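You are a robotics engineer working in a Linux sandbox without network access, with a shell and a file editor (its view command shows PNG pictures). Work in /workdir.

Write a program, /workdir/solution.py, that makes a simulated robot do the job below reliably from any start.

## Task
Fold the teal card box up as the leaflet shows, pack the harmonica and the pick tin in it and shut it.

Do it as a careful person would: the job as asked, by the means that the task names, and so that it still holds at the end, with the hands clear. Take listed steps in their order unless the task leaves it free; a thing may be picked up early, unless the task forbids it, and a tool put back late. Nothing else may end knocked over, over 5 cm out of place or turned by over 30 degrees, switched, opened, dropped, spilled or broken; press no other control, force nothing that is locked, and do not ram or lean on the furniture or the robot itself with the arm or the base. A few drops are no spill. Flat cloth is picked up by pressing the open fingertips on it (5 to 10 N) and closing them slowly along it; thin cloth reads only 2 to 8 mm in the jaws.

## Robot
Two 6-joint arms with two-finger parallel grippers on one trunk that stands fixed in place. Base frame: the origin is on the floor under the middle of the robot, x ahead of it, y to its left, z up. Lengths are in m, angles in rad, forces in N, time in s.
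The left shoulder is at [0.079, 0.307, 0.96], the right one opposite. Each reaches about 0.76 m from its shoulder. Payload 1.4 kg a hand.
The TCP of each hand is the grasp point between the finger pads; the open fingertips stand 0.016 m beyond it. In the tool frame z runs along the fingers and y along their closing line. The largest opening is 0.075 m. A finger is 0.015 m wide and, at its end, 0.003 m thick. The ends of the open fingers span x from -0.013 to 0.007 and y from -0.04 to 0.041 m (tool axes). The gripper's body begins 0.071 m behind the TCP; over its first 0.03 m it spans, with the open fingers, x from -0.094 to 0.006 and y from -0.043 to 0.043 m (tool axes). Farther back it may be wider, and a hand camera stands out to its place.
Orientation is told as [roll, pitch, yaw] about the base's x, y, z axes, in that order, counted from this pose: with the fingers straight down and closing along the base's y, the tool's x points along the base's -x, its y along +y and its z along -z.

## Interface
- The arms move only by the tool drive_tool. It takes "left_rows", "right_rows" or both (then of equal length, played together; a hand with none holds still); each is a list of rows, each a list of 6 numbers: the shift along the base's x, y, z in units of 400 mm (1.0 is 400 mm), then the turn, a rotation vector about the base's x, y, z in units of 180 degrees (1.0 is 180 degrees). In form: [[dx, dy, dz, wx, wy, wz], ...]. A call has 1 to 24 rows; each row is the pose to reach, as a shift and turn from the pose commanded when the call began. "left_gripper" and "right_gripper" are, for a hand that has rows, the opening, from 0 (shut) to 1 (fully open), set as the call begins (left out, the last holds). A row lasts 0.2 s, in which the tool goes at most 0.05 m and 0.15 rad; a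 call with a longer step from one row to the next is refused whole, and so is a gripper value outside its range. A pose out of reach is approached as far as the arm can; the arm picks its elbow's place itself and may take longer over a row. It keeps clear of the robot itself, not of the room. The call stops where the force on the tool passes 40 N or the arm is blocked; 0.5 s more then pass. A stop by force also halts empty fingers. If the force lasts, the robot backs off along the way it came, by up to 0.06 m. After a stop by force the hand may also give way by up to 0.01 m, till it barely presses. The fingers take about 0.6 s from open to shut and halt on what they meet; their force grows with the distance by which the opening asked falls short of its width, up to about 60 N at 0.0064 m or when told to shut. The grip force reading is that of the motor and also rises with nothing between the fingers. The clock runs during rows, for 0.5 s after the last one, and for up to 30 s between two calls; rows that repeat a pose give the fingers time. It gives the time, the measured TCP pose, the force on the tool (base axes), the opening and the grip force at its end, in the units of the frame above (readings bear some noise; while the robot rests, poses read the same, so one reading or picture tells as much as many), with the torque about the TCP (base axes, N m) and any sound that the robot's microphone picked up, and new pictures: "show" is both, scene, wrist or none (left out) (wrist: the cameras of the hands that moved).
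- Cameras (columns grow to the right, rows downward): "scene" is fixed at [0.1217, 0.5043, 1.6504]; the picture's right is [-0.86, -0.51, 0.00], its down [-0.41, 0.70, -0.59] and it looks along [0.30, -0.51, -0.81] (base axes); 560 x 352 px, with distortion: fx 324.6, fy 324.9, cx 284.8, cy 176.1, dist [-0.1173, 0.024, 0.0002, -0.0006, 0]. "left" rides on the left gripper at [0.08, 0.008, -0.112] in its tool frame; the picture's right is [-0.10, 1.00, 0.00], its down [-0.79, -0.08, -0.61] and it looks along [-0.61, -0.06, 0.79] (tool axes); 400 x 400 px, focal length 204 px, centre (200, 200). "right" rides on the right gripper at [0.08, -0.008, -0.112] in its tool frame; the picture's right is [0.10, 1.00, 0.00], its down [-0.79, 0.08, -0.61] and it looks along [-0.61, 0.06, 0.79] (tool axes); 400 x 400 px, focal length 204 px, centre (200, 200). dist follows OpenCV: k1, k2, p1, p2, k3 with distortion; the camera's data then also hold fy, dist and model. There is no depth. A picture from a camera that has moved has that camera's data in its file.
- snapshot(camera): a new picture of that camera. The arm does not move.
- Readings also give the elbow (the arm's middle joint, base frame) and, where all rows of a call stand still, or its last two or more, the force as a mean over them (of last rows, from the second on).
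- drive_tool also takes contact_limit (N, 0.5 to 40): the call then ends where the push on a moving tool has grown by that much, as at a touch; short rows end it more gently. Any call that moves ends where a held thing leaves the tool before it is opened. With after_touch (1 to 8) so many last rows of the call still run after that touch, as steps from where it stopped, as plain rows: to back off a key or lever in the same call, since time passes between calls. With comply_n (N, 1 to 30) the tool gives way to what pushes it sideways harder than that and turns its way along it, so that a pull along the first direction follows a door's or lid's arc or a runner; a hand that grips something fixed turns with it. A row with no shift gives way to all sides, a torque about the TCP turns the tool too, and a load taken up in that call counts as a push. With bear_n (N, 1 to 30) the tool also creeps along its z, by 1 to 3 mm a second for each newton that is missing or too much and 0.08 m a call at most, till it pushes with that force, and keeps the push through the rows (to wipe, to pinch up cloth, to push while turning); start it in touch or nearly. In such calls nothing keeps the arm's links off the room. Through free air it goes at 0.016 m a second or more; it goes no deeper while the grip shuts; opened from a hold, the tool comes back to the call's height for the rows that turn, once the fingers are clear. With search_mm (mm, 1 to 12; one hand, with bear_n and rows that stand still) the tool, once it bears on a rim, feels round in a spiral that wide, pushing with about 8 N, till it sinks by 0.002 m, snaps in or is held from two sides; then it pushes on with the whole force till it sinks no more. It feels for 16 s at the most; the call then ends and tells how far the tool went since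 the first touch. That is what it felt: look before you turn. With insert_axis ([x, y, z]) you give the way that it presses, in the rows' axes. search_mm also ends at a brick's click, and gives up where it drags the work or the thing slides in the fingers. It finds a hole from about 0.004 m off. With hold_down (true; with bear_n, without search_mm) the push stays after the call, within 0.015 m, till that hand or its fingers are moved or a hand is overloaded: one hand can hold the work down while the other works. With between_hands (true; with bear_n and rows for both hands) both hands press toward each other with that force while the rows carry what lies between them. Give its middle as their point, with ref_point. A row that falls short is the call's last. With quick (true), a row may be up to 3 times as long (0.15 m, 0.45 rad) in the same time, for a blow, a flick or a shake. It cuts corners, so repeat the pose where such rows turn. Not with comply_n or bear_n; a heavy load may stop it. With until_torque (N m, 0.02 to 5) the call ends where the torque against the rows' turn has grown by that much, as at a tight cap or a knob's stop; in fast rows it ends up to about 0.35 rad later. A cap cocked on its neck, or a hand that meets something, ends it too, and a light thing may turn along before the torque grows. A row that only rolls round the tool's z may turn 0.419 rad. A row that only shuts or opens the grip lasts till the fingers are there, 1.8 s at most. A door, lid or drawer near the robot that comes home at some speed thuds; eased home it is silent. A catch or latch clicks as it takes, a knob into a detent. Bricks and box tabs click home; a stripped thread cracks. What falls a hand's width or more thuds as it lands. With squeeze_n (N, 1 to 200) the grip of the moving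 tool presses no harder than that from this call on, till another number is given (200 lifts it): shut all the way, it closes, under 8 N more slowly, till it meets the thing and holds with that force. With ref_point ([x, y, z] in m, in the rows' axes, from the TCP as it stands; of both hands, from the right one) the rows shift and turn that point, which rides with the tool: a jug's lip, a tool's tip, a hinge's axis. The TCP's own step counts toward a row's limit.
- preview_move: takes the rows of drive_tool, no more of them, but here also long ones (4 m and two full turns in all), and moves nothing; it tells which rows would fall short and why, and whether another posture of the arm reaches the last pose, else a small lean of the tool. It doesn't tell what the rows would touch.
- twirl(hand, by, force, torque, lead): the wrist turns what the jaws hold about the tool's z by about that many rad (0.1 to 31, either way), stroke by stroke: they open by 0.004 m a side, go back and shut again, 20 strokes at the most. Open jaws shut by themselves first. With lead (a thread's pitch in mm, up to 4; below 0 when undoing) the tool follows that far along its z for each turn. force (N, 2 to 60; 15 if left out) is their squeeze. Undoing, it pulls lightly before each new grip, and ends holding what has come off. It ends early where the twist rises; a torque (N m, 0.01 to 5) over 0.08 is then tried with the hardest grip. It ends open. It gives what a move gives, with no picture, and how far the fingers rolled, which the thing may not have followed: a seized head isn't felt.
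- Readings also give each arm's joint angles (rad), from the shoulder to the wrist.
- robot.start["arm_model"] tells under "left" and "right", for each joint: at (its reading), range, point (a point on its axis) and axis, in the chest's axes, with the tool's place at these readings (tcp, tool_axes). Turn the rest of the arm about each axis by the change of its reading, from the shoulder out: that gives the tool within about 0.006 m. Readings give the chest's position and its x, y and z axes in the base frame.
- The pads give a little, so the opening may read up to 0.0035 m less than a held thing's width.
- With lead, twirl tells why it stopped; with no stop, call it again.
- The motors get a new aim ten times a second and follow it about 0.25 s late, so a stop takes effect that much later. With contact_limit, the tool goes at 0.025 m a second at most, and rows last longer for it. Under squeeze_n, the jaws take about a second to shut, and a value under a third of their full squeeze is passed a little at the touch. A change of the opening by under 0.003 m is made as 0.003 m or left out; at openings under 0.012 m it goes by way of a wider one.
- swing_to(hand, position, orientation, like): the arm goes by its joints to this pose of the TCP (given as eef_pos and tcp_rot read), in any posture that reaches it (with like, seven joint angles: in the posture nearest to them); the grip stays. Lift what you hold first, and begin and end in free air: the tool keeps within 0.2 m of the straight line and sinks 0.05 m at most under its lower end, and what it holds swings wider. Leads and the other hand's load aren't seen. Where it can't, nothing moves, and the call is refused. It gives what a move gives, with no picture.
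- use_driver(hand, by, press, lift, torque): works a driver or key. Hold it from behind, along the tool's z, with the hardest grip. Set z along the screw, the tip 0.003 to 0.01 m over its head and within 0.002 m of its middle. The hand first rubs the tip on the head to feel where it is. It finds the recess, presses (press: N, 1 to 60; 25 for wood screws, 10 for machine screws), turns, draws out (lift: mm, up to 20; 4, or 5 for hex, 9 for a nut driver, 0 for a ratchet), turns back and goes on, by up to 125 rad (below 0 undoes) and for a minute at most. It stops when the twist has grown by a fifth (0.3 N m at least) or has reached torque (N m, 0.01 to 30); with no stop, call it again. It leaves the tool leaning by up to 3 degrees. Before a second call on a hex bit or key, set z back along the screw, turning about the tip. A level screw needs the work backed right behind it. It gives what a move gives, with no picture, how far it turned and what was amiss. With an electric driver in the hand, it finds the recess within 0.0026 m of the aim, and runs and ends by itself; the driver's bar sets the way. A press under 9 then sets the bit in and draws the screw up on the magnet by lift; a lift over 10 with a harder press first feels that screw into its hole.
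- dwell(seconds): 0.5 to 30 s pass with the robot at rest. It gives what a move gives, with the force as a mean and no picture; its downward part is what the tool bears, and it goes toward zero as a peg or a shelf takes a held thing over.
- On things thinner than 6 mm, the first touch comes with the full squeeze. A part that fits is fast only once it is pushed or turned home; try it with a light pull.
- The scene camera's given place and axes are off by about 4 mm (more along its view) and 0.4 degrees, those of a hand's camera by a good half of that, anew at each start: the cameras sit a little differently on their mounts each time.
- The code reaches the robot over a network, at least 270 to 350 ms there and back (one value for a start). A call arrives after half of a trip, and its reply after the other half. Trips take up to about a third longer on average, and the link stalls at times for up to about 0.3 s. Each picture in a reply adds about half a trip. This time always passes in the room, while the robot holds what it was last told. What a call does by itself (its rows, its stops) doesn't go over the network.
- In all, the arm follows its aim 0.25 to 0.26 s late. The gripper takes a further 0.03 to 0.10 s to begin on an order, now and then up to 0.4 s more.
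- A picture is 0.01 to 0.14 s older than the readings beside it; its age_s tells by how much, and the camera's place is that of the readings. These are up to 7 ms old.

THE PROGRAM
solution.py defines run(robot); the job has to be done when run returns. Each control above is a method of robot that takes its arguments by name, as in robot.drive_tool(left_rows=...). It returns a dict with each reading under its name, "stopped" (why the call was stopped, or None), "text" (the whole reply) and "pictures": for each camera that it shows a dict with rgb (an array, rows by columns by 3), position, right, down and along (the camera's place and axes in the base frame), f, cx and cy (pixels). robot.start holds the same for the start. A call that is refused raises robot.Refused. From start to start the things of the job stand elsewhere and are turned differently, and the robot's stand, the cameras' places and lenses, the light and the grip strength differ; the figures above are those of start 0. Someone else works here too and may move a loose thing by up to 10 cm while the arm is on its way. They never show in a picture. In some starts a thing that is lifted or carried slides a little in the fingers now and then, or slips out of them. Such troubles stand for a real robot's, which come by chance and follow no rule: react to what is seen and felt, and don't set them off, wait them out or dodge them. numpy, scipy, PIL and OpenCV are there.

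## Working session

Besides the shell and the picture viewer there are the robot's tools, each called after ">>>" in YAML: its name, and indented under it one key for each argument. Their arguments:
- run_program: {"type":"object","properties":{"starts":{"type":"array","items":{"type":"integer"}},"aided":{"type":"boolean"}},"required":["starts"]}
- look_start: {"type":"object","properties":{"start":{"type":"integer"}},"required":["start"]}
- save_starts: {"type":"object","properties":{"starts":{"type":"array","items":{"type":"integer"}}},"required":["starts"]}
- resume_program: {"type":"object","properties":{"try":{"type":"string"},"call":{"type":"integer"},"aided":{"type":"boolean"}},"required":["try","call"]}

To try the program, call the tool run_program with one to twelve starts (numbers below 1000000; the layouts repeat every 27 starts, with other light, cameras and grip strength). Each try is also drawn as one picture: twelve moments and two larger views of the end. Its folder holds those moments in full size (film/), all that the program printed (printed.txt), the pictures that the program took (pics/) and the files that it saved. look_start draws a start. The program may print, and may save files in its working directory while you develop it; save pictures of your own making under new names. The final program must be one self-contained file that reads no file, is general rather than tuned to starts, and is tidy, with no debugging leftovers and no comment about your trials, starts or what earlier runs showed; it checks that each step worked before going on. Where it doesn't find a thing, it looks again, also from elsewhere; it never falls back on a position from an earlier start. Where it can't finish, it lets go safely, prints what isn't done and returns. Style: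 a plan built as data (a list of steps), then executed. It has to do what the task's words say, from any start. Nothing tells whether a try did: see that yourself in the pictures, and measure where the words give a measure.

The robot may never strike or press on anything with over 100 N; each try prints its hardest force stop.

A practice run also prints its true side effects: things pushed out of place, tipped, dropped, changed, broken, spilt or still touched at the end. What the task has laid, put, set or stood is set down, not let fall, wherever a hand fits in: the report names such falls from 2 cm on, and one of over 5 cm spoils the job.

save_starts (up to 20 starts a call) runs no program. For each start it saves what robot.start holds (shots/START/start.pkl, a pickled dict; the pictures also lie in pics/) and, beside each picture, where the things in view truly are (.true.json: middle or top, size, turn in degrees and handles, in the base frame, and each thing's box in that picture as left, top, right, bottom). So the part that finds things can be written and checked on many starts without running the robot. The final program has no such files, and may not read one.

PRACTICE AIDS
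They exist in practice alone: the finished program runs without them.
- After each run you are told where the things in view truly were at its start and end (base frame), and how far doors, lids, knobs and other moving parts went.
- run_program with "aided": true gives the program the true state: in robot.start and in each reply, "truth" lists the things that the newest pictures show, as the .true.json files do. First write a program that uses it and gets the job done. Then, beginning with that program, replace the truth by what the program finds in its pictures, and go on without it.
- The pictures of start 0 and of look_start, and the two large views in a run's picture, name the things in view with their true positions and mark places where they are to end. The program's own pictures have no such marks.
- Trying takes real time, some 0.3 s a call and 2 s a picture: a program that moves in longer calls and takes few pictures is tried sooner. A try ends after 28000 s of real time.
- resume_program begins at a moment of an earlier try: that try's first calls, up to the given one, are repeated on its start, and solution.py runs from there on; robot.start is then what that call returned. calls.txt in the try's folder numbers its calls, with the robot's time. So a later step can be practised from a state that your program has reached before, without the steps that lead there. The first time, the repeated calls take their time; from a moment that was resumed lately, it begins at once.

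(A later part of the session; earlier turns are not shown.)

```bash
cd /workdir; cat v/p3_sight.py
```

```text
# ---------------------------------------------------------------- pictures

def cuboid(xs, ys, zs):
    return vec([(x, y, z) for x in xs for y in ys for z in zs]) / 1000


def hand_hulls(width):
    """Convex pieces that cover a gripper, in its tool axes."""
    half = width * 500
    hulls = [cuboid((-90, 6), (-41, 41), (-71, -100)), cuboid((-75, -12), (-31, 31), (-105, -250))]
    for sign in (1, -1):
        cuts = [cuboid((back, 6), (sign * half, sign * (half + thick)), (z,))
                for back, thick, z in ((-10, 3, 16), (-24, 9, -15), (-45, 21, -48), (-85, 23, -71))]
        hulls += [np.r_[a, b] for a, b in zip(cuts, cuts[1:])]
        hulls.append(cuboid((-85, 6), (0, sign * (half + 23)), (-71, -80)))
    return hulls


CAMERA_HULLS = [cuboid((68, 92), (-20, 20), (-124, -100)),
                np.r_[cuboid((70, 78), (-12, 12), (-118, -110)), cuboid((-14, -12), (-5, 5), (-140, -130))]]
Camera = namedtuple('Camera', 'place axes')


def sample(image, pixels):
    return map_coordinates(image, [pixels[..., 1] - 0.5, pixels[..., 0] - 0.5], order=1, cval=np.nan)


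class View:
    """A picture, where it was taken from, and which of its pixels the robot hides."""

    def __init__(self, name, picture, reading):
        self.name, self.picture, self.reading = name, picture, reading
        axes = np.c_[picture['right'], picture['down'], picture['along']]
        self.given = self.camera = Camera(vec(picture['position']), Rotation.from_matrix(axes).as_matrix())
        self.rgb = rgb = picture['rgb'].astype('f4')
        teal = (rgb[..., 1:].mean(-1) - rgb[..., 0]) / (rgb.mean(-1) + 20)
        self.teal = cv2.GaussianBlur(teal, (0, 0), 0.6)
        self.light = cv2.GaussianBlur(np.log(rgb[..., 1:].mean(-1) + 8), (0, 0), 0.6)
        self.hidden = np.maximum(*[self.arm_mask(hand) for hand in HANDS]).astype('f4')

    def arm_mask(self, hand):
        pose, own = read_pose(self.reading, hand), hand == self.name
        hulls = hand_hulls(self.reading[hand + '_width']) + ([] if own else CAMERA_HULLS)
        hulls = [hull @ pose.rot.T + pose.point for hull in hulls]
        if not own:
            joints = [pose.point + pose.rot @ [-0.044, 0, -0.24], vec(self.reading[hand + '_elbow']),
                      vec([0.07, -0.3 * SIDE[hand], 0.93])]
            link = cuboid(*[(-45, 45)] * 3)
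            hulls += [np.r_[a + link, b + link] for a, b in zip(joints, joints[1:])]
        mask = np.zeros(self.teal.shape, 'u1')
        for hull in hulls:
            depth = (hull - self.given.place) @ self.given.axes[:, 2] - 0.01
            front, behind = hull[depth >= 0], hull[depth < 0]
            share = depth[depth >= 0, None] / (depth[depth >= 0, None] - depth[depth < 0])
            cut = front[:, None] + (behind - front[:, None]) * share[..., None]
            if len(front):
                pixels = np.clip(self.project(np.r_[front, cut.reshape(-1, 3)], self.given), -8000, 8000)
                cv2.fillConvexPoly(mask, cv2.convexHull(np.round(pixels).astype(np.int32)), 1)
        margin = 9 if own else 5 if self.name == 'scene' else 19
        return cv2.dilate(mask, np.ones((margin, margin), 'u1'))

    def project(self, points, camera=None):
        camera, picture = camera or self.camera, self.picture
        local = (points - camera.place) @ camera.axes
        plane = local[..., :2] / np.maximum(local[..., 2:], 1e-3)
        if 'dist' in picture:
            k1, k2, _, _, k3 = picture['dist']
            square = np.minimum((plane ** 2).sum(-1, keepdims=True), 2)
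            plane = plane * (1 + k1 * square + k2 * square ** 2 + k3 * square ** 3)
        return plane * [picture['f'], picture.get('fy', picture['f'])] + [picture['cx'], picture['cy']]

    def at(self, image, pixels):
        """An image's values at pixels; NaN outside it and where the robot is in the way."""
        return np.where(sample(self.hidden, pixels) == 0, sample(image, pixels), np.nan)

    def nudged(self, change):
        """The camera shifted by change[:3] and turned by change[3:], a hand's about its fingertips."""
        place, axes = self.camera
        centre, rot = place + axes[:, 2] * self.lever(), turn(change[3:])
        return Camera(centre + rot @ (place - centre) + change[:3], rot @ axes)

    def lever(self):
        return 0 if self.name == 'scene' else 0.14


# ---------------------------------------------------------------- finding the box

TEAL = 0.2  # a pixel that is more teal than this shows card
FAINT = 0.4  # what an edge of card against card counts for, beside one against the table
Edges = namedtuple('Edges', 'points owners pixels normals against_card')


def search(views, state, span, turns):
    """The state with the box shifted and turned to where the views show the most of it as teal."""
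    grid, rim = 0.005, 56
    inner = (EDGE - 0.004 * EDGE_NORMAL)[::3]
    points = placed(panel_frames(np.r_[0, 0, 0, state[3:]]), inner, EDGE_OWNER[::3])
    levels = np.round((points[:, 2] - TABLE) / 0.008).astype(int)
    reach = int(span / grid)
    cells = np.mgrid[-reach - rim:reach + rim + 1, -reach - rim:reach + rim + 1].transpose(1, 2, 0)
    maps = {}
    for level in set(levels):
        plane = np.dstack([state[:2] + cells * grid, np.full(cells.shape[:2], TABLE + level * 0.008)])
        maps[level] = sum(np.nan_to_num(np.clip((view.at(view.teal, view.project(plane)) - TEAL) * 12, -1.5, 1))
                          for view in views).astype('f4')
    best, size = (-np.inf, state), 2 * reach + 1
    for yaw in state[2] + np.radians(turns):
        corners = np.round(points @ turn([0, 0, yaw])[:2].T / grid).astype(int) + rim
        score = sum(maps[level][i:i + size, j:j + size] for level, (i, j) in zip(levels, corners))
        if score.max() > best[0]:
            shift = (vec(np.unravel_index(score.argmax(), score.shape)) - reach) * grid
            best = score.max(), np.r_[state[:2] + shift, yaw, state[3:]]
    return best[1]


def visible_edges(state, view, camera):
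    """The edge samples that should show in a view."""
    frames = rots, _ = panel_frames(state)
    outward, face = np.einsum('nij,nj->ni', rots[EDGE_OWNER], EDGE_NORMAL), rots[EDGE_OWNER, :, 2]
    sight = placed(frames, EDGE, EDGE_OWNER) - camera.place
    distance, rays = norm(sight), unit(sight)
    facing = (rays * face).sum(1)
    local = EDGE - np.outer(np.sign(facing), [0, 0, THICKNESS / 2])
    points, tangent = placed(frames, local, EDGE_OWNER), np.cross(face, outward)
    pixels = view.project(points, camera)
    normals = unit((view.project(points + tangent / 1000, camera) - pixels)[:, ::-1] * [1, -1])
    normals *= np.sign(((view.project(points + outward / 1000, camera) - pixels) * normals).sum(1))[:, None]
    inside = (pixels > 3).all(1) & (pixels < vec(view.teal.shape[::-1]) - 3).all(1)
    k = np.flatnonzero(inside & (sample(view.hidden, pixels) == 0) & (abs(facing) > 0.12))
    aside = unit(np.cross(tangent[k], rays[k]))
    aside *= np.sign((aside * outward[k]).sum(1))[:, None] / view.picture['f']
    within, near, far = [cast(frames, camera.place, rays[k] + aside * pixel) for pixel in (-1, 1.5, 3)]
    beyond = np.minimum(near, far)
    within[np.arange(len(k)), EDGE_OWNER[k]] = beyond[np.arange(len(k)), EDGE_OWNER[k]] = np.inf
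    gap = beyond.min(1) - distance[k]
    flush = (abs((rots[beyond.argmin(1), :, 2] * face[k]).sum(1)) > 0.93) & (gap < 0.012)
    keep = (within.min(1) > distance[k] - 0.0015) & ~flush & (gap > -0.012)
    k = k[keep]
    return Edges(local[k], EDGE_OWNER[k], pixels[k], normals[k], np.isfinite(gap[keep]))


def match(view, edges, reach):
    """How far along its normal each edge sample finds an edge in the picture, and how clearly."""
    steps = np.arange(-reach - 1, reach + 1.01, 0.25)
    pixels = edges.pixels[:, None] + edges.normals[:, None] * steps[:, None]
    teal, light = view.at(view.teal, pixels), sample(view.light, pixels)
    border = (teal[:, :-8] - teal[:, 8:]) / 0.3 * (teal[:, :-8] > 0.15)
    shade = abs(light[:, :-8] - light[:, 8:]) / 0.25 * (np.minimum(teal[:, :-8], teal[:, 8:]) > TEAL)
    strength = np.nan_to_num(np.where(edges.against_card[:, None], np.fmax(border, shade), border))
    steps = steps[4:-4]
    best = (strength * np.exp(-0.5 * (steps / (1.2 * reach)) ** 2)).argmax(1)
    weight = np.clip((strength[np.arange(len(best)), best] - 0.3) / 0.4, 0, 1) * (best > 0) * (best < len(steps) - 1)
    return steps[best], weight


Fit = namedtuple('Fit', 'state cameras information merit share doubtful')


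def fit(views, state, spread, camera_spread, reaches):
    """Fits the box's state and the views' cameras to the edges in the pictures.

    The spreads tell how far each may be off. The result weighs the edge samples found against those
    missed, gives the share of the outline that was found, and names the panels that fit badly.
    """
    size = len(state)
    prior = np.r_[state, np.zeros(6 * len(views))]
    stiffness = np.r_[spread, np.tile(np.repeat(camera_spread, 3), len(views))] ** -2.0
    guess = prior.copy()
    for reach in reaches:
        parts = []
        nearby = [panel_frames(guess[:size] + change) for change in np.r_[np.zeros((1, size)), np.eye(size) * 1e-5]]
        for index, view in enumerate(views):
            first = size + 6 * index
            change = guess[first:first + 6]
            camera = view.nudged(change)
            edges = visible_edges(guess[:size], view, camera)
            offsets, weights = match(view, edges, reach)
            points = [placed(frames, edges.points, edges.owners) for frames in nearby]
            moved = ([view.project(p, camera) for p in points[1:]]
                     + [view.project(points[0], view.nudged(change + e)) for e in np.eye(6) * 1e-5])
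            jacobian = np.zeros((len(offsets), len(guess)))
            jacobian[:, np.r_[:size, first:first + 6]] = ((vec(moved) - edges.pixels) * edges.normals).sum(2).T / 1e-5
            parts.append((offsets, weights, jacobian, edges.owners, edges.against_card))
        offsets, weights, jacobian, owners, faint = [np.concatenate(part) for part in zip(*parts)]
        weights = weights * np.where(faint, 0.5, 1)
        step = np.zeros(len(guess))
        for scale in np.geomspace(reach, max(0.6, reach / 5), 7):
            robust = weights / (1 + ((offsets - jacobian @ step) / scale) ** 2) / max(1.5, scale) ** 2
            information = jacobian.T @ (jacobian * robust[:, None]) + np.diag(stiffness)
            step = np.linalg.solve(information, jacobian.T @ (robust * offsets) - (guess - prior) * stiffness)
        guess = guess + step
    in_place = (weights > 0) & (abs(offsets - jacobian @ step) < 1.5)
    cameras = [view.nudged(change) for view, change in zip(views, guess[size:].reshape(-1, 6))]
    seen, found = [np.bincount(chosen, minlength=len(NAMES)) for chosen in (owners, owners[in_place])]
    doubtful = [name for index, name in enumerate(NAMES) if index and 3 * found[index] < 2 * seen[index] - 10]
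    merit = np.where(in_place, np.where(faint, FAINT, 1), np.where(faint, -0.25, -2)).sum()
    return Fit(guess[:size], cameras, information, merit, in_place[~faint].sum() / max((~faint).sum(), 80), doubtful)


def fit_camera(view, state, rough):
    """Fits one view's camera to the flat blank; if that is only roughly known, finds it in the view first."""
    if rough:
        state = search([view], state, 0.04, range(-9, 10, 3))
    return fit([view], state, np.full(len(state), 1e-6), (0.012, 0.06), (12, 8, 5, 3, 2)[not rough:])


def misplaced_pixels(view, camera, state):
    """The number of pixels that are teal outside the box's silhouette, or not teal inside it."""
    silhouette = np.zeros(view.teal.shape, 'u1')
    for rot, shift, panel in zip(*panel_frames(state), PANELS.values()):
        corners = view.project(vec(panel.outline) / 1000 @ rot[:, :2].T + shift, camera)
        cv2.fillConvexPoly(silhouette, np.clip(corners, -8000, 8000).astype(np.int32), 1)
    differs = (silhouette != (view.teal > TEAL)) & (view.hidden == 0)
    return cv2.erode(differs.astype('u1'), np.ones((3, 3), 'u1')).sum()


def recognise(views, before, outcomes, span, turns):
    """The best fit of the box after a step, whose outcomes are sets of angles, the likeliest first."""
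    def judged(state, loose):
        fixed = LOCKED if is_standing(state) else {}
        spread = np.r_[0.01, 0.01, 0.05, [1e-4 if name in fixed else 0.1 if name in loose else 0.04 for name in SLOT]]
        result = fit(views, refolded(state, fixed), spread, (0.0016, 0.006), (10, 7, 5, 3, 2))
        wrong = sum(misplaced_pixels(view, camera, result.state) for view, camera in zip(views, result.cameras))
        return result._replace(merit=result.merit - wrong / 20,
                               doubtful=[name for name in result.doubtful if name not in fixed])

    def outcome(angles):
        state = refolded(before, angles)
        starts = state, search(views, state, span, turns)
        return max((judged(start, angles) for start in starts), key=lambda result: result.merit)

    tried = [outcome(angles) for angles in [*outcomes, {}]]
    best = max(tried, key=lambda result: result.merit + 20 * (result is tried[0]))
    for _ in range(4):
        best = judged(best.state, best.doubtful)
        suspects = sorted(best.doubtful, key=lambda name: not any(name in angles for angles in outcomes))
        rivals = [judged(refolded(best.state, {panel: angle}), [panel])
                  for panel in suspects[:2] if best.share > 0.5 for angle in range(-45, 100, 20)]
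        rivals = [rival for rival in rivals if rival.merit > best.merit + 20]
        if not rivals:
            break
        best = max(rivals, key=lambda rival: rival.merit)
    return best


# ---------------------------------------------------------------- finding the harmonica and the pick tin

def brass(rgb):
    return np.minimum(rgb[..., 1], 1.2 * rgb[..., 0]) - rgb[..., 2] - np.maximum(0, rgb[..., 0] - 1.5 * rgb[..., 1])


def red(rgb):
    return rgb[..., 0] - rgb[..., 1:].max(-1)


# rim: the height of the outline, within which the tint shows
Look = namedtuple('Look', 'length width rim tint least_score')
# in_box: X and Y of its place, and the heading of the hand that lays it there; looks: lying flat, then on edge
Kind = namedtuple('Kind', 'hand length width least_width in_box looks')
KINDS = {'harmonica': Kind('left', 0.1, 0.027, 0.016, (-23, 13, -155),
                           [Look(0.1, 0.027, 0.014, brass, 0.33), Look(0.1, 0.009, 0.027, red, 0.68)]),
         'pick tin': Kind('right', 0.05, 0.05, 0.044, (45, -6, -40), [Look(0.05, 0.05, 0.017, red, 0.55)])}
Thing = namedtuple('Thing', 'xy heading')


def half_outline(look):
    """Points halfway around a thing that lies along x, and their outward normals, in stretches."""
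    if look.length == look.width:
        normals = vec(cos_sin(np.arange(0, 180, 12))).T
        return [(part * look.width / 2, part) for part in (normals[:8], normals[8:])]
    return [(vec([(x * look.length, look.width / 2) for x in np.linspace(-0.45, 0.45, 10)]), vec([(0, 1)] * 10)),
            (vec([(look.length / 2, y * look.width) for y in np.linspace(-0.35, 0.35, 6)]), vec([(1, 0)] * 6))]


def scan_for(view, look, centre, span, grid, headings):
    """How well, and where near a centre, an outline shows best: alike on opposite sides, with no card within."""
    reach, rim = int(span / grid), int(0.065 / grid)
    cells = np.mgrid[-reach - rim:reach + rim + 1, -reach - rim:reach + rim + 1].transpose(1, 2, 0)
    pixels = view.project(np.dstack([centre + cells * grid, np.full(cells.shape[:2], TABLE + look.rim)]))
    rgb = np.dstack([view.at(channel, pixels) for channel in view.rgb.transpose(2, 0, 1)]).astype('f4')
    rgb = cv2.GaussianBlur(rgb, (0, 0), 0.001 / grid)
    light = rgb.mean(-1) + 20
    card = np.clip(((rgb[..., 1:].mean(-1) - rgb[..., 0]) / light - TEAL) / 0.15, 0, 1)
    maps = np.stack([np.log(light) / 0.3, np.clip(look.tint(rgb) / light / 0.35, 0, 2), card])
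    best, size, stretches = (-np.inf, None), 2 * reach + 1, half_outline(look)
    middle_line = np.outer(np.linspace(-0.4, 0.4, 5), (look.length, 0))

    def probed(points, heading):
        """The maps at points of the thing, for all its places."""
        corners = np.round(points @ rot_z(heading)[:2, :2].T / grid).astype(int) + rim
        return [maps[:, i:i + size, j:j + size] for i, j in corners]

    def shown(points, normals, heading):
        total = 0
        for point, normal in zip(points, normals):
            inner, outer, beyond = probed(point + normal * vec([[-0.002], [0.003], [0.008]]), heading)
            edge = 0.4 * np.minimum(abs(inner[0] - outer[0]), 1) + np.clip(inner[1] - outer[1], -1, 1)
            total += np.nan_to_num(edge - 0.3 * np.minimum(abs(outer - beyond)[:2].sum(0), 1))
        return total / sum(2 * len(points) for points, _ in stretches)

    for heading in headings:
        pairs = [(shown(*stretch, heading), shown(*stretch, heading + 180)) for stretch in stretches]
        on_card = np.mean([np.nan_to_num(inside[2]) for inside in probed(middle_line, heading)], 0)
        score = sum(one + other - 0.4 * abs(one - other) for one, other in pairs) - 0.8 * on_card
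        if score.max() > best[0]:
            shift = (vec(np.unravel_index(score.argmax(), score.shape)) - reach) * grid
            best = score.max(), Thing(centre + shift, heading)
    return best


def spot_thing(view, look, centre, span):
    is_long = look.length > look.width
    _, rough = scan_for(view, look, centre, span, 0.002, range(0, 180, 5) if is_long else [0])
    return scan_for(view, look, rough.xy, 0.005, 0.0005, rough.heading + np.arange(-4, 5) if is_long else [0])
```

```bash
cd /workdir; cat v/p4_job.py; cat v/off.py; cat v/t12.py | head -60
```

```text
# ---------------------------------------------------------------- what the robot knows

def level_tool(heading):
    """Fingers straight down, the hand's camera standing out toward a heading."""
    c, s = cos_sin(heading)
    return vec([[c, s, 0], [s, -c, 0], [0, 0, -1]])


def tool(hand, lean=0, to=0, roll=0):
    """A hand's orientation in the box frame.

    Its camera stands toward the bearing `roll` and its wrist leans toward the bearing `to`.
    Bearing 0 is the box's front, and 90 the hand's own side.
    """
    return leaning(rot_z(to * SIDE[hand]) @ [0, -1, 0], lean) @ level_tool(roll * SIDE[hand] - 90)


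def on_table(xy, height=0):
    return vec([xy[0], xy[1], TABLE + height])


FACING = rot_z(-90)  # the box frame's axes when the box's front faces the robot
SURVEY = {hand: Pose(on_table((0.41, -0.2 * SIDE[hand]), 0.22), FACING @ tool(hand, 5, 0, 10)) for hand in HANDS}
ASIDE = {hand: Pose(on_table((0.32, -0.34 * SIDE[hand]), 0.18), DOWN) for hand in HANDS}
LOOKOUTS = [(0.41, 0.24, 10), (0.49, 0.22, 0), (0.4, 0.3, 50), (0.36, 0.15, -20), (0.4, 0.06, 0)]  # x, y, roll
# lean, to, roll, and the fingertips' place: ahead of the box, to the hand's side of it, above it
CALIBRATION = [(15, 40, 0, -40, 20, 95), (25, 70, 60, 0, 50, 75), (25, 60, 110, 0, 50, 65),
               (30, 90, 30, -40, 60, 105), (8, 40, 60, -40, 70, 65), (20, 20, -50, -50, 10, 75)]
PRESSED = TABLE - 0.001  # the height of TIP when the shut fingers press on the flat blank
# seen: the camera's pose that fits the view, if the blank lies as in the state
Sighting = namedtuple('Sighting', 'view state seen weight')


class Job(Hands):
    """The hands, together with what the cameras have shown of the box and the things."""

    def __init__(self, robot):
        super().__init__(robot)
        self.box = None
        self.things = {}
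        self.handled = set()  # things that may have rolled over in slipping
        self.bends = {}  # how far each side was last bent over
        self.scene_change = np.zeros(6)
        self.sightings = []
        self.touches = {}  # for each hand, a reading at which it pressed on the flat blank

    def angle(self, panel):
        return np.degrees(self.box[SLOT[panel]])

    def axes(self):
        return turn([0, 0, self.box[2]])

    def at(self, x, y, z, rot, force=NO_FORCE, spot=TIP):
        """The pose that is given in the box frame."""
        axes = self.axes()
        return Pose(on_table(self.box) + axes @ [x, y, z] / 1000, axes @ rot, axes @ force, spot)

    def in_box(self, point):
        return (point - on_table(self.box)) @ self.axes() * 1000

    def tip(self, hand, spot=TIP):
        return self.in_box(self.true_pose(hand, spot).point)

    def go(self, hand, *way, grip=None, **options):
        self.move({hand: way}, None if grip is None else {hand: grip}, **options)

    def corrected(self, view, offset, mount):
        """A hand camera's true pose, by its arm's joint offsets and its place on the mount."""
        change, shift = self.arm[view.name].correction(read_joints(view.reading, view.name), offset)
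        place = view.given.place + read_pose(view.reading, view.name).rot @ mount
        return Camera(change @ place + shift, change @ view.given.axes)

    def correct(self, view):
        if view.name == 'scene':
            shift, change = self.scene_change[:3], turn(self.scene_change[3:])
            view.camera = Camera(view.given.place + shift, change @ view.given.axes)
        else:
            view.camera = self.corrected(view, self.arm[view.name].offset, self.arm[view.name].mount)
        return view

    def view(self, camera):
        return self.correct(View(camera, self.call('snapshot', camera=camera)['pictures'][camera], self.reading))

    def survey(self):
        """Pictures of the whole table, from both hands and from the fixed camera."""
        for hand in HANDS:
            self.swing(hand, SURVEY[hand])
        self.grip(dict.fromkeys(HANDS, 0), hold=1)
        return [self.view(camera) for camera in (*HANDS, 'scene')]

    def near_blank(self, hand, ahead, aside, above):
        """A point near the middle of the blank as it was found, but within easy reach of both hands."""
        centre = np.clip(self.box[:2], (0.41, -0.05), (0.45, 0.05))
        return on_table(centre + vec([ahead, -aside * SIDE[hand]]) / 1000, above / 1000)

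    def calibration_views(self):
        views = []
        for hand in HANDS:
            self.swing(OTHER[hand], ASIDE[OTHER[hand]])
            for lean, to, roll, *place in CALIBRATION:
                if self.swing(hand, Pose(self.near_blank(hand, *place), FACING @ tool(hand, lean, to, roll))):
                    views.append(self.view(hand))
        self.swing('right', ASIDE['right'])
        return views + [self.view('scene')]

    def calibrate(self, views):
        """Calibrates the arms by views of the flat blank; tells the cameras of those that fit."""
        for rough in (True, False):
            self.sightings = []
            for view in map(self.correct, views):
                result = fit_camera(view, self.box, rough)
                if result.share > 0.7:
                    slack = np.repeat((1e-4, 1e-4) if view.name == 'scene' else (0.0016, 0.005), 3)
                    covariance = np.linalg.inv(result.information[-6:, -6:] * 4) + np.diag(slack ** 2)
                    weight = np.linalg.cholesky(np.linalg.inv(covariance)).T
                    self.sightings.append(Sighting(view, result.state, result.cameras[0], weight))
            self.adjust()
        return [sighting.view.name for sighting in self.sightings if norm(self.sighting_error(sighting)) < 8]

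    def sighting_error(self, sighting):
        view, state, seen, weight = sighting
        change, camera = turn([0, 0, self.box[2] - state[2]]), self.correct(view).camera
        place, axes = change @ (seen.place - on_table(state)) + on_table(self.box), change @ seen.axes
        shift = camera.place - place + (camera.axes[:, 2] - axes[:, 2]) * view.lever()
        return weight @ np.r_[shift, turn_of(camera.axes @ axes.T)]

    def adjust(self):
        """Finds the arms' joint offsets and the flat blank's place that fit all sightings and touches."""
        start = self.box[:3].copy()
        spread = np.r_[0.05, 0.05, 0.1, ([0.025] * 6 + [0.0025] * 3) * 2, [0.003] * 3, [0.005] * 3]

        def adopt(unknowns):
            self.box[:3] = start + unknowns[:3]
            for hand, part in zip(HANDS, unknowns[3:21].reshape(2, 9)):
                self.arm[hand].offset, self.arm[hand].mount = part[:6], part[6:]
            self.scene_change = unknowns[21:]

        def misfit(unknowns):
            adopt(unknowns)
            heights = vec([self.true_pose(hand, reading=reading).point[2] for hand, reading in self.touches.items()])
            return np.concatenate([unknowns / spread, (heights - PRESSED) / 0.0005,
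                                   *map(self.sighting_error, self.sightings)])

        adopt(least_squares(misfit, np.zeros(len(spread)), x_scale=0.01, loss='soft_l1', f_scale=2).x)
        self.aim = {hand: self.true_pose(hand) for hand in HANDS}

    def step_aside(self, hand):
        self.go(hand, self.risen(hand, 0.13)[1], ASIDE[hand], step=0.045)

    def stand_back(self, ahead):
        """Takes both hands to where their cameras see the box from either side."""
        centre = np.clip(self.box[:2], (0.36, -0.1), (0.45, 0.1))
        poses = {hand: Pose(on_table(centre + (ahead, 0) - SIDE[hand] * vec([0.03, 0.09]), 0.18),
                            FACING @ tool(hand, 25, 80, 70)) for hand in HANDS}
        with suppress(Hitch):
            self.move({hand: [self.risen(hand, 0.11)[1], poses[hand]] for hand in HANDS}, dict.fromkeys(HANDS, 0),
                      step=0.045, hold=1)
        for hand in sorted(self.adrift):
            self.swing(hand, poses[hand])

    def look(self, outcomes=()):
        """Finds the box again and sees which of some outcomes, each a set of angles, has come about."""
        for ahead, span, turns in ((0.03, 0.05, range(-12, 13, 3)), (0.0, 0.2, range(-60, 61, 4)),
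                                   (0.06, 0.25, range(-180, 180, 4))):
            self.stand_back(ahead)
            views = [self.view(camera) for camera in HANDS]
            if self.track(views, outcomes, span, turns) > 0.75:
                return
        raise Hitch('the box cannot be made out')

    def track(self, views, outcomes, span, turns):
        result = recognise(views, self.box, outcomes, span, turns)
        if result.share > 0.75:
            self.box = result.state
        return result.share

    def sight_error(self, hand):
        """By how much a hand, as its camera sees the box from there, is off its reckoned place by the box."""
        view, tip = self.view(hand), self.true_pose(hand).point
        result = fit_camera(view, self.box, True)
        seen = result.cameras[0].place + result.cameras[0].axes @ view.camera.axes.T @ (tip - view.camera.place)
        error = (seen - on_table(result.state)) @ turn([0, 0, result.state[2]]) * 1000 - self.in_box(tip)
        return error * (result.share > 0.7 and norm(error) < 15)

    def spot(self, name, hand, centre, span):
        view, looks = self.view(hand), KINDS[name].looks
        for look in looks if name in self.handled else looks[:1]:
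            score, thing = spot_thing(view, look, centre, span)
            if score > look.least_score:
                self.things[name] = thing
                return True
        return False

    def find(self, name, near=None):
        """Looks for a thing: from where its hand is, if it should lie near, and then from elsewhere."""
        own = KINDS[name].hand
        if near is not None and self.spot(name, own, near.xy, 0.12):
            return
        for hand in (own, OTHER[own]):
            self.step_aside(OTHER[hand])
            self.go(hand, self.risen(hand, 0.18)[1], grip=0)
            for x, y, roll in LOOKOUTS:
                point = on_table((x, -y * SIDE[hand]), 0.2)
                if (self.swing(hand, Pose(point, FACING @ tool(hand, 10, 20, roll)))
                        and self.spot(name, hand, vec([0.45, -0.2 * SIDE[hand]]), 0.28)):
                    return
        self.things.pop(name, None)
        raise Hitch(f'the {name} is not to be seen')

    def whereabouts(self, name):
        if name not in self.things:
            self.find(name)
        return self.things[name]

    def let_go(self):
        """Eases off, opens the fingers and takes both hands up."""
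        for attempt in (partial(self.move, {hand: self.risen(hand)[:1] for hand in HANDS}),
                        partial(self.grip, {hand: min(1, self.width(hand) / MAX_OPENING + 0.35) for hand in HANDS}),
                        partial(self.move, {hand: self.risen(hand, 0.13) for hand in HANDS})):
            try:
                attempt()
            except (Hitch, self.robot.Refused):
                self.adrift.update(HANDS)
import pickle,json,glob,sys,time,os
exec(''.join(open(f).read() for f in sorted(glob.glob('/workdir/v/p[1-6]_*.py'))))
np.set_printoptions(precision=3,suppress=True,linewidth=220)
def shot_truth(s):
    T={}
    for f in glob.glob(f'/workdir/shots/{s}/pics/*.true.json'):
        for t in json.load(open(f))['things']: T[t['name']]=t
    return T
def draw(view,state,cam=None,sc=2):
    cam=cam or view.camera; im=cv2.resize(view.picture['rgb'][...,::-1],None,fx=sc,fy=sc,interpolation=cv2.INTER_CUBIC)
    e=visible_edges(state,view,cam); s,w=match(view,e,3)
    cv2.drawContours(im,[(c*sc).astype(np.int32) for c in cv2.findContours(view.hidden.astype('u1'),cv2.RETR_LIST,cv2.CHAIN_APPROX_SIMPLE)[0]],-1,(255,0,0),1)
    for q,b,g in zip(e.pixels,e.against_card,(w>0)&(abs(s)<1.5)): cv2.circle(im,tuple(int(a) for a in q*sc),1,((255,255,255) if b else (0,255,255)) if g else (0,0,255),-1)
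    return im if view.name=='scene' else im[::-1,::-1].copy()
def mont(ims,cols,f='/workdir/v/m.png'):
    H=max(i.shape[0] for i in ims); W=max(i.shape[1] for i in ims)
    ims=[cv2.copyMakeBorder(i,0,H-i.shape[0],0,W-i.shape[1],0) for i in ims]
    while len(ims)%cols: ims.append(ims[0]*0)
    cv2.imwrite(f,np.vstack([np.hstack(ims[i:i+cols]) for i in range(0,len(ims),cols)]))
def label(im,t): cv2.putText(im,str(t),(3,14),0,.5,(0,255,255),1); return im
def load_rec(run):
    d=glob.glob(f'/workdir/runs/{run}*')[0]; R=pickle.load(open(d+'/rec.pkl','rb')); return {r['n']:r for r in R if r['kind']=='view'},[r for r in R if r['kind']=='track']
def mkview(r):
    V=View(r['name'],r['picture'],r['reading']); V.camera=Camera(*r['camera']); V.truth=r['truth']; V.n=r['n']; return V
def truth_state(s,views):
    T={}; s=s.copy()
    for V in views: T.update(V.truth)
    b=T.get('teal card box') or T.get('teal card box inside')
    if b: s[:2]=(b.get('centre') or b.get('top'))[:2]; s[2]+=np.radians(wrap(b['yaw']-np.degrees(s[2])))
    for n in SLOT:
        if 'teal card box '+n in T: s[SLOT[n]]=np.radians(T['teal card box '+n]['now'])
    return s
def short(n): return ''.join(w[0] for w in n.split())
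def show_state(s): return f'({s[0]*1e3:.0f},{s[1]*1e3:.0f},{np.degrees(s[2]):.1f}) '+' '.join(f'{short(n)}={np.degrees(s[SLOT[n]]):.0f}' for n in SLOT if abs(s[SLOT[n]])>.03)
import pickle,numpy as np
np.set_printoptions(precision=2,suppress=True)
res=pickle.load(open('/tmp/res.pkl','rb'))
for key in res[0][2]:
    good=[o[key][0] for c,n,o in res if c==key[0] and o[key][1]<20]; wrong=sorted([(round(o[key][0],2),n,c) for c,n,o in res if o[key][1]>30],reverse=True)
    other=[o[key][0] for c,n,o in res if c not in(key[0],'none') and o[key][1]<30]
    print(key,'hits',len(good),'of',sum(c==key[0] for c,n,o in res),np.percentile(good,[0,5,20,50,100]),'other pose',np.percentile(other or [0],[50,90,100]),'wrong',wrong[:4],np.percentile([w[0] for w in wrong],[50,90]))
```

View /workdir/runs/113_start295/film.png

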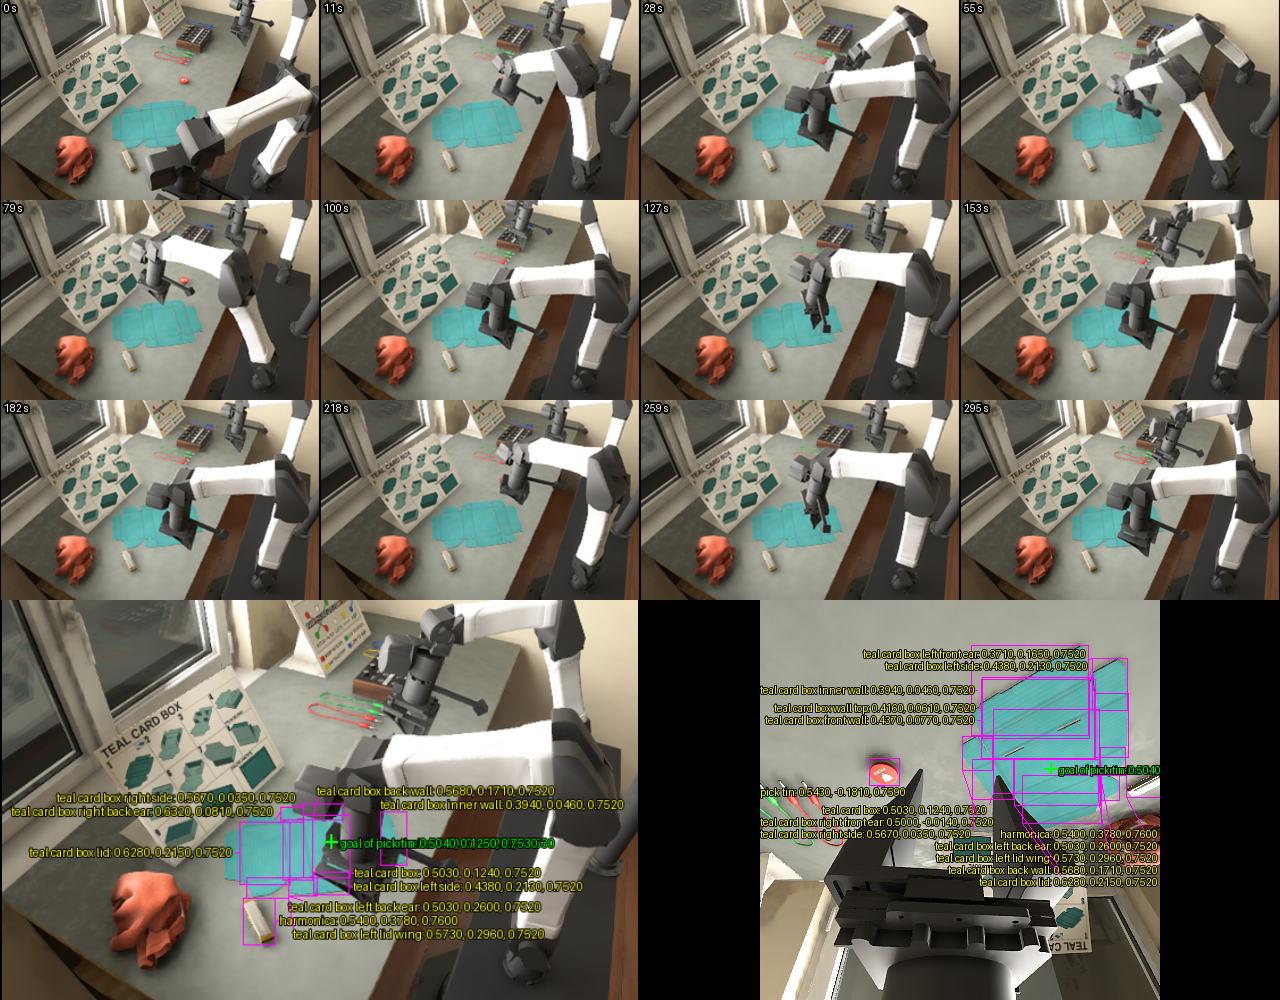

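```bash
cd /workdir; python3 - <<'E'
import cv2,numpy as np
ims=[cv2.imread(f'runs/113_start295/pics/{n}.png')[::-1,::-1] for n in ('053_left','055_left','058_left','061_left','063_left','068_right')]
cv2.imwrite('v/m.png',np.vstack([np.hstack(ims[:3]),np.hstack(ims[3:])]))
E
cat runs/113_start295/pics/053_left.json; cat v/t11.py; cat v/dev.py
```

```text
{"position": [0.309, 0.2621, 1.0688], "right": [0.2944, 0.9557, 0.0044], "down": [0.6766, -0.2117, 0.7053], "along": [0.6749, -0.2046, -0.7089], "f": 204.3, "cx": 200.0, "cy": 200.0, "age_s": 0.032}exec(open('/workdir/v/off.py').read())
K=KINDS['pick tin'].looks[0]; good=[]; bad=[]
for d in sorted(glob.glob('/workdir/runs/08[69]*')+glob.glob('/workdir/runs/090*')+glob.glob('/workdir/runs/078*')):
    log=open(d+'/log.txt').read(); ns=set(map(int,re.findall(r'SPOT #(\d+)',log)))
    for r in [r for r in pickle.load(open(d+'/rec.pkl','rb')) if r['kind']=='view' and r['name']!='scene' and (r['n'] in ns or d[14:17] in('089','090'))][:40]:
        v=mkview(r); t=r['truth'].get('pick tin'); s,th=spot_thing(v,K,vec([.45,.2 if r['name']=='left' else -.2]),.28)
        (good if t and norm(th.xy-t['centre'][:2])<.025 else bad).append(round(float(s),2))
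print(sorted(good)[:20],len(good),sorted(bad)[-12:])


# ================================================================ development only
import pickle, time, os, traceback
from scipy.spatial import ConvexHull
np.set_printoptions(precision=3,suppress=True,linewidth=200)
CFG=dict(resume=None,stop=None,use_truth=False,item_truth=False,check=True,only=None,spy=False)
_log=open('log.txt','w'); REC=[]; N=[0]; STEP=['']
import builtins
def say(*a): builtins.print(*a,file=_log,flush=True)
def short(n): return ''.join(w[0] for w in n.split())
def fmt(v): return ','.join(f'{a:.0f}' for a in v)
_call=Hands.call
def call(self,control,**k):
    try: o=_call(self,control,**k)
    except self.robot.Refused as e: say('  REFUSED',control,str(e)[:300]); raise
    N[0]+=1
    if control=='snapshot': return o
    extra=[l for l in o['text'].split('\n') if not l.startswith(('left','right','chest','time:','stops so far')) or 'out of reach' in l]
    m=f"#{N[0]} {o['time']:.0f}s "
    for h in HANDS:
        if h+'_rows' in k or k.get('hand')==h:
            if self.box is None or control!='drive_tool': m+=f"{control[:5]} {h[0]} {fmt(self.true_pose(h).point*1e3)} "
            else: a=self.aim[h]; m+=f"{h[0]} {fmt(self.tip(h,a.spot))} aim {fmt(self.in_box(a.point))} f {fmt(a.force@self.axes())} w{o[h+'_width']*1e3:.1f} | "
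    say(m,*extra); return o
Hands.call=call
_view=Job.view
def view(self,c):
    V=_view(self,c); V.truth={t['name']:t for t in self.reading.get('truth',[])}; V.n=N[0]
    REC.append(dict(kind='view',n=N[0],step=STEP[0],name=c,picture=V.picture,reading={k:v for k,v in V.reading.items() if k not in('pictures','truth','text','arm_model')},camera=tuple(V.camera),truth=V.truth,box=None if self.box is None else self.box.copy()))
    return V
Job.view=view
def true_state(self,views):
    T={}; s=self.box.copy()
    for V in views: T.update(V.truth)
    b=T.get('teal card box')
    if b: s[:2]=b['centre'][:2]; s[2]+=np.radians(wrap(b['yaw']-np.degrees(s[2])))
    known=[]
    for n in SLOT:
        if 'teal card box '+n in T: s[SLOT[n]]=np.radians(T['teal card box '+n]['now']); known.append(n)
    return s,known,b
def show_state(s,known=SLOT): return f'({s[0]*1e3:.0f},{s[1]*1e3:.0f},{np.degrees(s[2]):.1f}) '+' '.join(f'{short(n)}={np.degrees(s[SLOT[n]]):.0f}' for n in known if abs(s[SLOT[n]])>.03)
_track=Job.track
def track(self,views,loose,*a,**k):
    prior=self.box.copy(); t=time.time(); r=_track(self,views,loose,*a,**k); t=time.time()-t
    REC.append(dict(kind='track',ns=[V.n for V in views],prior=prior,loose=list(loose),step=STEP[0],args=(a,k),result=self.box.copy()))
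    if any(V.truth for V in views):
        s,known,b=true_state(self,views); d=self.box-s
        say('   TRUE',show_state(s,known),'' if b is None else f"tilt {b['tilt']}" if b['tilt'] else '','' if b else 'NOBOX')
        say(f'   err ({d[0]*1e3:.1f},{d[1]*1e3:.1f},{np.degrees(d[2]):.1f})',*[f'{short(n)}{np.degrees(d[SLOT[n]]):+.0f}' for n in known if abs(d[SLOT[n]])>.05],f'[{t:.1f}s]',f'share {r:.2f}')
        if CFG['use_truth']: self.box=s
    else: say('   SEEN',show_state(self.box),f'[{t:.1f}s]',f'share {r:.2f}')
    return r
Job.track=track
_se=Job.sight_error
def sight_errors(self,a):
    r=_se(self,a); say('   SIGHT',fmt(r)); return r
Job.sight_error=sight_errors
_cal=Job.calibrate
def calibrate(self,views):
    t=time.time(); r=_cal(self,views); say('calibrated',len(r),'of',len(views),show_state(self.box),f'[{time.time()-t:.1f}s]')
    for h in HANDS: say('  ',h,np.round(np.degrees(self.arm[h].offset),1),np.round(self.arm[h].mount*1e3,1))
    if views[0].truth: s=true_state(self,views[-4:])[0]; say('   err',np.round((self.box-s)[:3]*[1e3,1e3,57.3],1))
    return r
Job.calibrate=calibrate
_adj=Job.adjust
def adjust(self):
    b=self.box.copy(); t=time.time(); _adj(self)
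    if self.touches:
        say('adjusted',show_state(self.box),'touch z',[round((self.true_pose(h,reading=r).point[2]-TABLE)*1e3,1) for h,r in self.touches.items()],'errs',np.round([norm(self.sighting_error(s)) for s in self.sightings],1),f'[{time.time()-t:.1f}s]')
        for h in HANDS: say('  ',h,np.round(np.degrees(self.arm[h].offset),1),np.round(self.arm[h].mount*1e3,1))
        REC.append(dict(kind='touch',touches={h:{k:v for k,v in r.items() if k not in('pictures','truth','text','arm_model')} for h,r in self.touches.items()}))
Job.adjust=adjust
def find_truth(self,name,near=None):
    for c in (KINDS[name].hand,'scene',OTHER[KINDS[name].hand]):
        t=self.view(c).truth.get(name)
        if t: self.things[name]=Thing(vec(t['centre'][:2]),t['yaw']); say('   ITEM',name,t['centre'],t['yaw'],t['tilt'],'in box',fmt(self.in_box(vec(t['centre'])))); return
    say('   ITEM unseen',name)
    if near is None: raise Hitch('unseen')
_spot=spot_thing
def spot_thing(view,kind,centre,span):
    sc,th=_spot(view,kind,centre,span); name=[n for n in KINDS if kind in KINDS[n].looks][0]; t=view.truth.get(name)
    say(f'   SPOT #{view.n} {name}{"/edge"*(kind.rim>.02)} {sc:.2f} at {fmt(th.xy*1e3)} {th.heading}',f"true {fmt(vec(t['centre'])*1e3)} {t['yaw']} tilt {t['tilt']}" if t else ''); return sc,th
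_HC={}
def hand_geo(w):
    k=round(w*1e3)
    if k not in _HC:
        P=[]; E=[]
        for h in hand_hulls(k*1e-3)+CAMERA_HULLS:
            c=ConvexHull(h); E.append(c.equations)
            for tri in c.simplices:
                for a,b in ((0,1),(1,2),(0,2)): P.append(np.linspace(h[tri[a]],h[tri[b]],5))
        _HC[k]=(np.unique(np.round(np.concatenate(P),4),axis=0),E)
    return _HC[k]
def hull_dist(P,pose,w):
    L=(P-pose.point)@pose.rot; return min((L@e[:,:3].T+e[:,3]).max(1).min() for e in hand_geo(w)[1])
_drive=Hands.drive
def drive(self,rows,grips):
    if CFG['check'] and self.box is not None:
        W={h:grips[h+'_gripper']*.075 if h+'_gripper' in grips else self.width(h) for h in HANDS}; n=len(next(iter(rows.values()))); idx=sorted(set(list(range(0,n,3))+[n-1])); worst=(1,0); msg={}
        C={h:self.arm[h].commands([rows[h][i] for i in idx],read_joints(self.reading,h)) if h in rows else [self.command[h]]*len(idx) for h in HANDS}
        for j,i in enumerate(idx):
            a,b=C['left'][j],C['right'][j]
            if norm(a.point-b.point)<.25: worst=min(worst,(min(hull_dist(hand_geo(W['left'])[0]@a.rot.T+a.point,b,W['right']),hull_dist(hand_geo(W['right'])[0]@b.rot.T+b.point,a,W['left'])),i))
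            for h in rows:
                p=about(rows[h][i],np.zeros(3)); G=hand_geo(W[h])[0]; low=(G[G[:,2]<0]@p.rot.T+p.point)[:,2].min()-TABLE
                if low<.002: msg[h+' table']=f'{low*1e3:.0f}@{i}'
                c,wr=p.point+p.rot@[.08,0,-.112],p.point+p.rot@[-.044,0,-.24]
                if c[0]<.19 or wr[0]<.19: msg[h+' body']=f'{c[0]:.2f},{wr[0]:.2f}@{i}'
                q,e=self.arm[h].solve(rows[h][i],np.clip(read_joints(self.reading,h),self.arm[h].low,self.arm[h].high))
                if e>.002: msg[h+' reach']=f'{e*1e3:.0f}@{i}/{n} {np.round(q,2)}'
        if worst[0]<.022: msg['hands']=f'{worst[0]*1e3:.0f}@{worst[1]}/{n}'
        if msg: say('  !!',msg)
    r=_drive(self,rows,grips)
    if CFG['spy'] and any(k in STEP[0] for k in CFG['spy']):
        V=[self.view(h) for h in CFG.get('cams',rows)]; s,known,b=true_state(self,V); say('      spy',show_state(s,[n for n in known if abs(s[SLOT[n]]-self.box[SLOT[n]])>.04]),b and b['tilt'] or '')
    return r
Hands.drive=drive
def dump(job,index):
    d={k:v for k,v in job.__dict__.items() if k not in('robot','reading','arm','aim','command','things','sightings')}
    d['arm']={h:a.__dict__ for h,a in job.arm.items()}
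    for k in('aim','command','things'): d[k]={h:tuple(p) for h,p in getattr(job,k).items()}
    pickle.dump((index,N[0],d),open(f'state_{N[0]}.pkl','wb'))
def load(robot,f):
    index,N[0],d=pickle.load(open(f,'rb')); job=Job.__new__(Job); job.__dict__.update(d); job.robot=robot; job.reading=robot.start; job.__dict__.setdefault('handled',set(KINDS))
    job.arm={h:Arm.__new__(Arm) for h in HANDS}
    for h in HANDS: job.arm[h].__dict__.update(d['arm'][h])
    for k,c in(('aim',Pose),('command',Pose),('things',Thing)): setattr(job,k,{h:c(*p) for h,p in d[k].items()})
    return index,job
def find_state(robot):
    import glob
    if robot.start['time']==0: return None
    out=[]
    for f in glob.glob('/workdir/runs/*/calls.txt'):
        d=os.path.dirname(f)
        if int(os.path.basename(d)[:3])<68: continue
        for l in open(f):
            w=l.split()
            if len(w)>1 and w[0].isdigit() and abs(float(w[1])-robot.start['time'])<.26 and os.path.exists(f'{d}/state_{w[0]}.pkl'):
                c=pickle.load(open(f'{d}/state_{w[0]}.pkl','rb'))[2]['command']
                out.append((abs(float(w[1])-robot.start['time'])+5*sum(norm(c[h][0]-vec(robot.start[h+'_eef_pos'])) for h in HANDS),f'{d}/state_{w[0]}.pkl'))
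    return min(out)[1]
def run(robot):
    if CFG['item_truth']: Job.find=find_truth
    t0=time.time()
    if CFG['resume']=='auto': CFG['resume']=find_state(robot); say('resume',CFG['resume'])
    first,job=load(robot,CFG['resume']) if CFG['resume'] else (0,Job(robot))
    try:
        if CFG['only']: return CFG['only'](job)
        if CFG.get('first'): first=[CFG['first'] in p.name for p in PLAN].index(True)
        for index,step in list(enumerate(PLAN))[first:]:
            if CFG['stop'] and CFG['stop'] in step.name: break
            STEP[0]=step.name; act=step.act
            def act(job,act=act): dump(job,index); say(f'== [{N[0]}] {step.name} (real {time.time()-t0:.0f}s)'); return act(job)
            if not carry_out(job,step._replace(act=act,tries=min(step.tries,CFG.get('tries',99)) if step.tries<9 else step.tries)): say('FAILED',step.name); print('FAILED',step.name); job.let_go(); break
        else: say('ALL DONE'); print('ALL DONE')
        dump(job,index)
    except Exception as e: say(traceback.format_exc()[-900:]); builtins.print("CRASH",repr(e))
    finally: pickle.dump(REC,open('rec.pkl','wb')); say(f'real {time.time()-t0:.0f}s')
import builtins
def print(*a): say('PRINT',*a); builtins.print(*a)
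```

View /workdir/v/m.png

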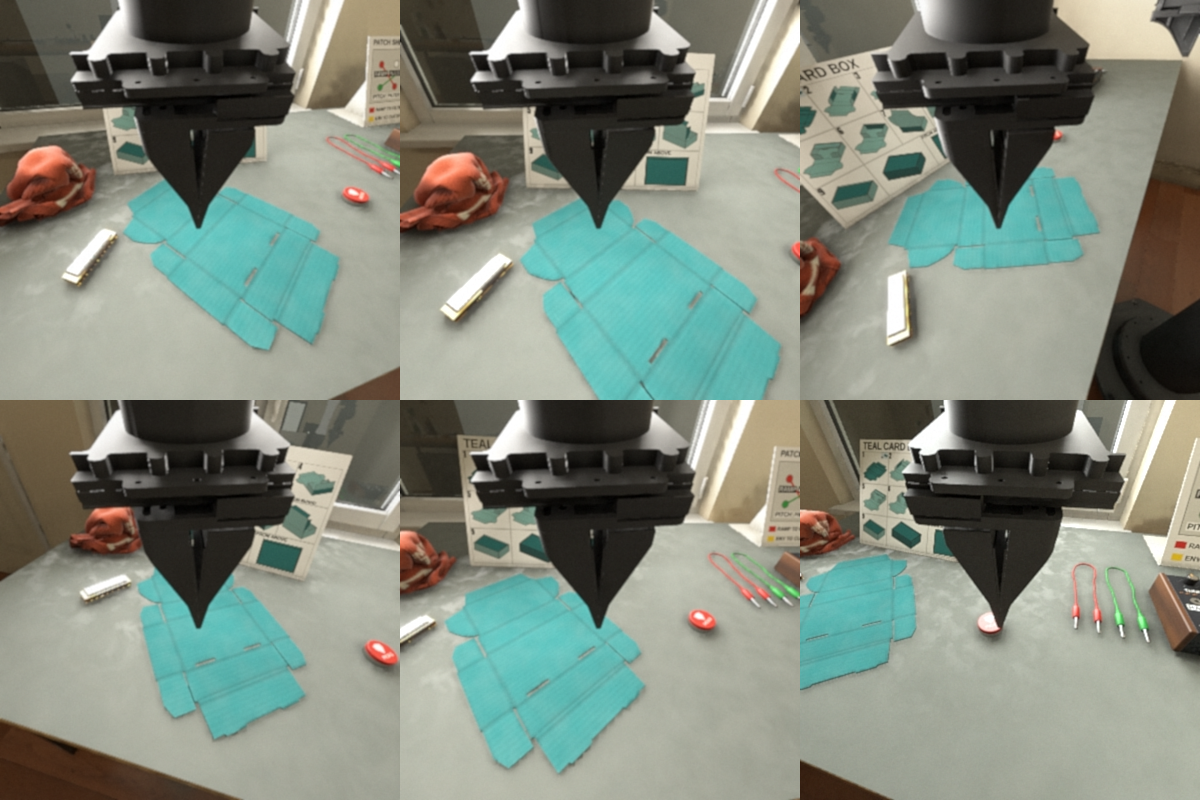

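```bash
cd /workdir; cat v/mk; v/mk "stop='clear',tries=1"; tail -3 solution.py; cat v/p6_plan.py; ls runs/*/rec.pkl | wc -l; du -sh runs; nproc; free -g
```

```text
#!/bin/bash
cd /workdir; cat v/p[1-6]_*.py v/dev.py > solution.py; [ -f v/exp.py ] && cat v/exp.py >> solution.py; echo "CFG.update($1)" >> solution.py; python3 -m py_compile solution.py
import builtins
def print(*a): say('PRINT',*a); builtins.print(*a)
CFG.update(stop='clear',tries=1)


# ---------------------------------------------------------------- the plan

# outcomes: the angles that a try may leave, the one intended first; place: where the box has to lie for it
Step = namedtuple('Step', 'name act is_done outcomes place tries', defaults=((), None, 5))


def folded(panels, least, most=180):
    return lambda job: all(least <= job.angle(panel) <= most for panel in panels)


def is_clear(job, name):
    return name in job.things and clearance(job, name, job.things[name]) > 0.015


def is_creased(job):
    return job.angle('front wall') > 40 and job.angle('wall top') + job.angle('inner wall') > 30


def is_locked(job):
    return is_standing(job.box) and job.clicks > 0


PLAN = [
    Step('find the blank', find_blank, lambda job: job.box is not None, None),
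    Step('feel the blank', feel_blank, lambda job: len(job.touches) == len(HANDS)),
    *[Step(f'find the {name}', partial(Job.find, name=name), lambda job, name=name: name in job.things, None)
      for name in KINDS],
    *[Step(f'clear the {name} away', partial(set_aside, name=name), partial(is_clear, name=name)) for name in KINDS],
    Step('lay the blank in place', slide_blank, partial(lies_at, place=WORK_PLACE), tries=12),
    *[Step(f'fold the {hand} side up', partial(fold_side, hand=hand), folded([hand + ' side'], 81),
           either([hand + ' side', *ears_of(hand)], (85, -10, -10), (55, 0, 0)), WORK_PLACE) for hand in HANDS],
    Step('fold the ears in', fold_ears, folded(EARS, SHUT_EAR),
         [dict.fromkeys(ears_of(hand), 85) for hand in HANDS], WORK_PLACE, 7),
    Step('start the front wall', start_front_wall, folded(['front wall'], 15), either(FRONT, (24, 1, 1)), WORK_PLACE),
    Step('fold the wall top over', crease_wall_top, is_creased, CREASED, WORK_PLACE),
    Step('lock the inner wall', lock_front_wall, is_locked,
         [LOCKED, *CREASED, *either(FRONT, (52, 52, 58))], WORK_PLACE),
    Step('fold the back wall up', start_back_wall, folded(['back wall'], 18), either(BACK, (23, 5))),
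    *[Step(f'fold the {hand} wing', partial(fold_wing, hand=hand), folded([hand + ' lid wing'], 88),
           either([hand + ' lid wing'], 94, 60), LID_PLACE) for hand in HANDS],
    Step('fold the lid flap', fold_flap, folded(['lid flap'], 45),
         either(BACK + ['lid flap'], (35, 8, 58), (35, 8, 20), (45, 25, 58)), LID_PLACE),
    *[Step(f'pack the {name}', partial(pack, name=name), partial(is_packed, name=name), tries=6) for name in KINDS],
    Step('turn the box', partial(move_box, place=SHUT_PLACE), partial(lies_at, place=SHUT_PLACE)),
    Step('shut the lid', shut_lid, folded(BACK, 82, 100),
         either(BACK + ['lid flap'], (89, 92, 88), (47, 45, 62), (85, 75, 95), (45, 25, 58))),
]


def attempt(job, step, act):
    """Does one thing for a step, lets go if it goes wrong, and looks at what has come of it."""
    outcomes = step.outcomes
    try:
        outcomes = act(job) or outcomes
    except (Hitch, job.robot.Refused) as trouble:
        print(f'{step.name}: {trouble}')
        job.let_go()
    if outcomes is not None:
        job.look(outcomes)


def carry_out(job, step):
    """Tries a step until its check holds; tells whether it does."""
    for _ in range(step.tries):
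        if step.is_done(job):
            return True
        if step.place is not None and not lies_at(job, step.place, 0.025, 10):
            attempt(job, step._replace(outcomes=()), partial(shift_box, place=step.place))
        attempt(job, step, step.act)
    return step.is_done(job)


def run(robot):
    job, left_to_do = Job(robot), list(PLAN)
    try:
        while left_to_do and carry_out(job, left_to_do[0]):
            del left_to_do[0]
    except (Hitch, robot.Refused) as trouble:
        print(f'{left_to_do[0].name}: {trouble}')
    if left_to_do:
        job.let_go()
        print('Not done:', '; '.join(step.name for step in left_to_do))
    else:
        print('The box is folded, packed and shut.')
123
6.6G	runs
2
               total        used        free      shared  buff/cache   available
Mem:               3           0           3           0           0           3
Swap:              0           0           0
```

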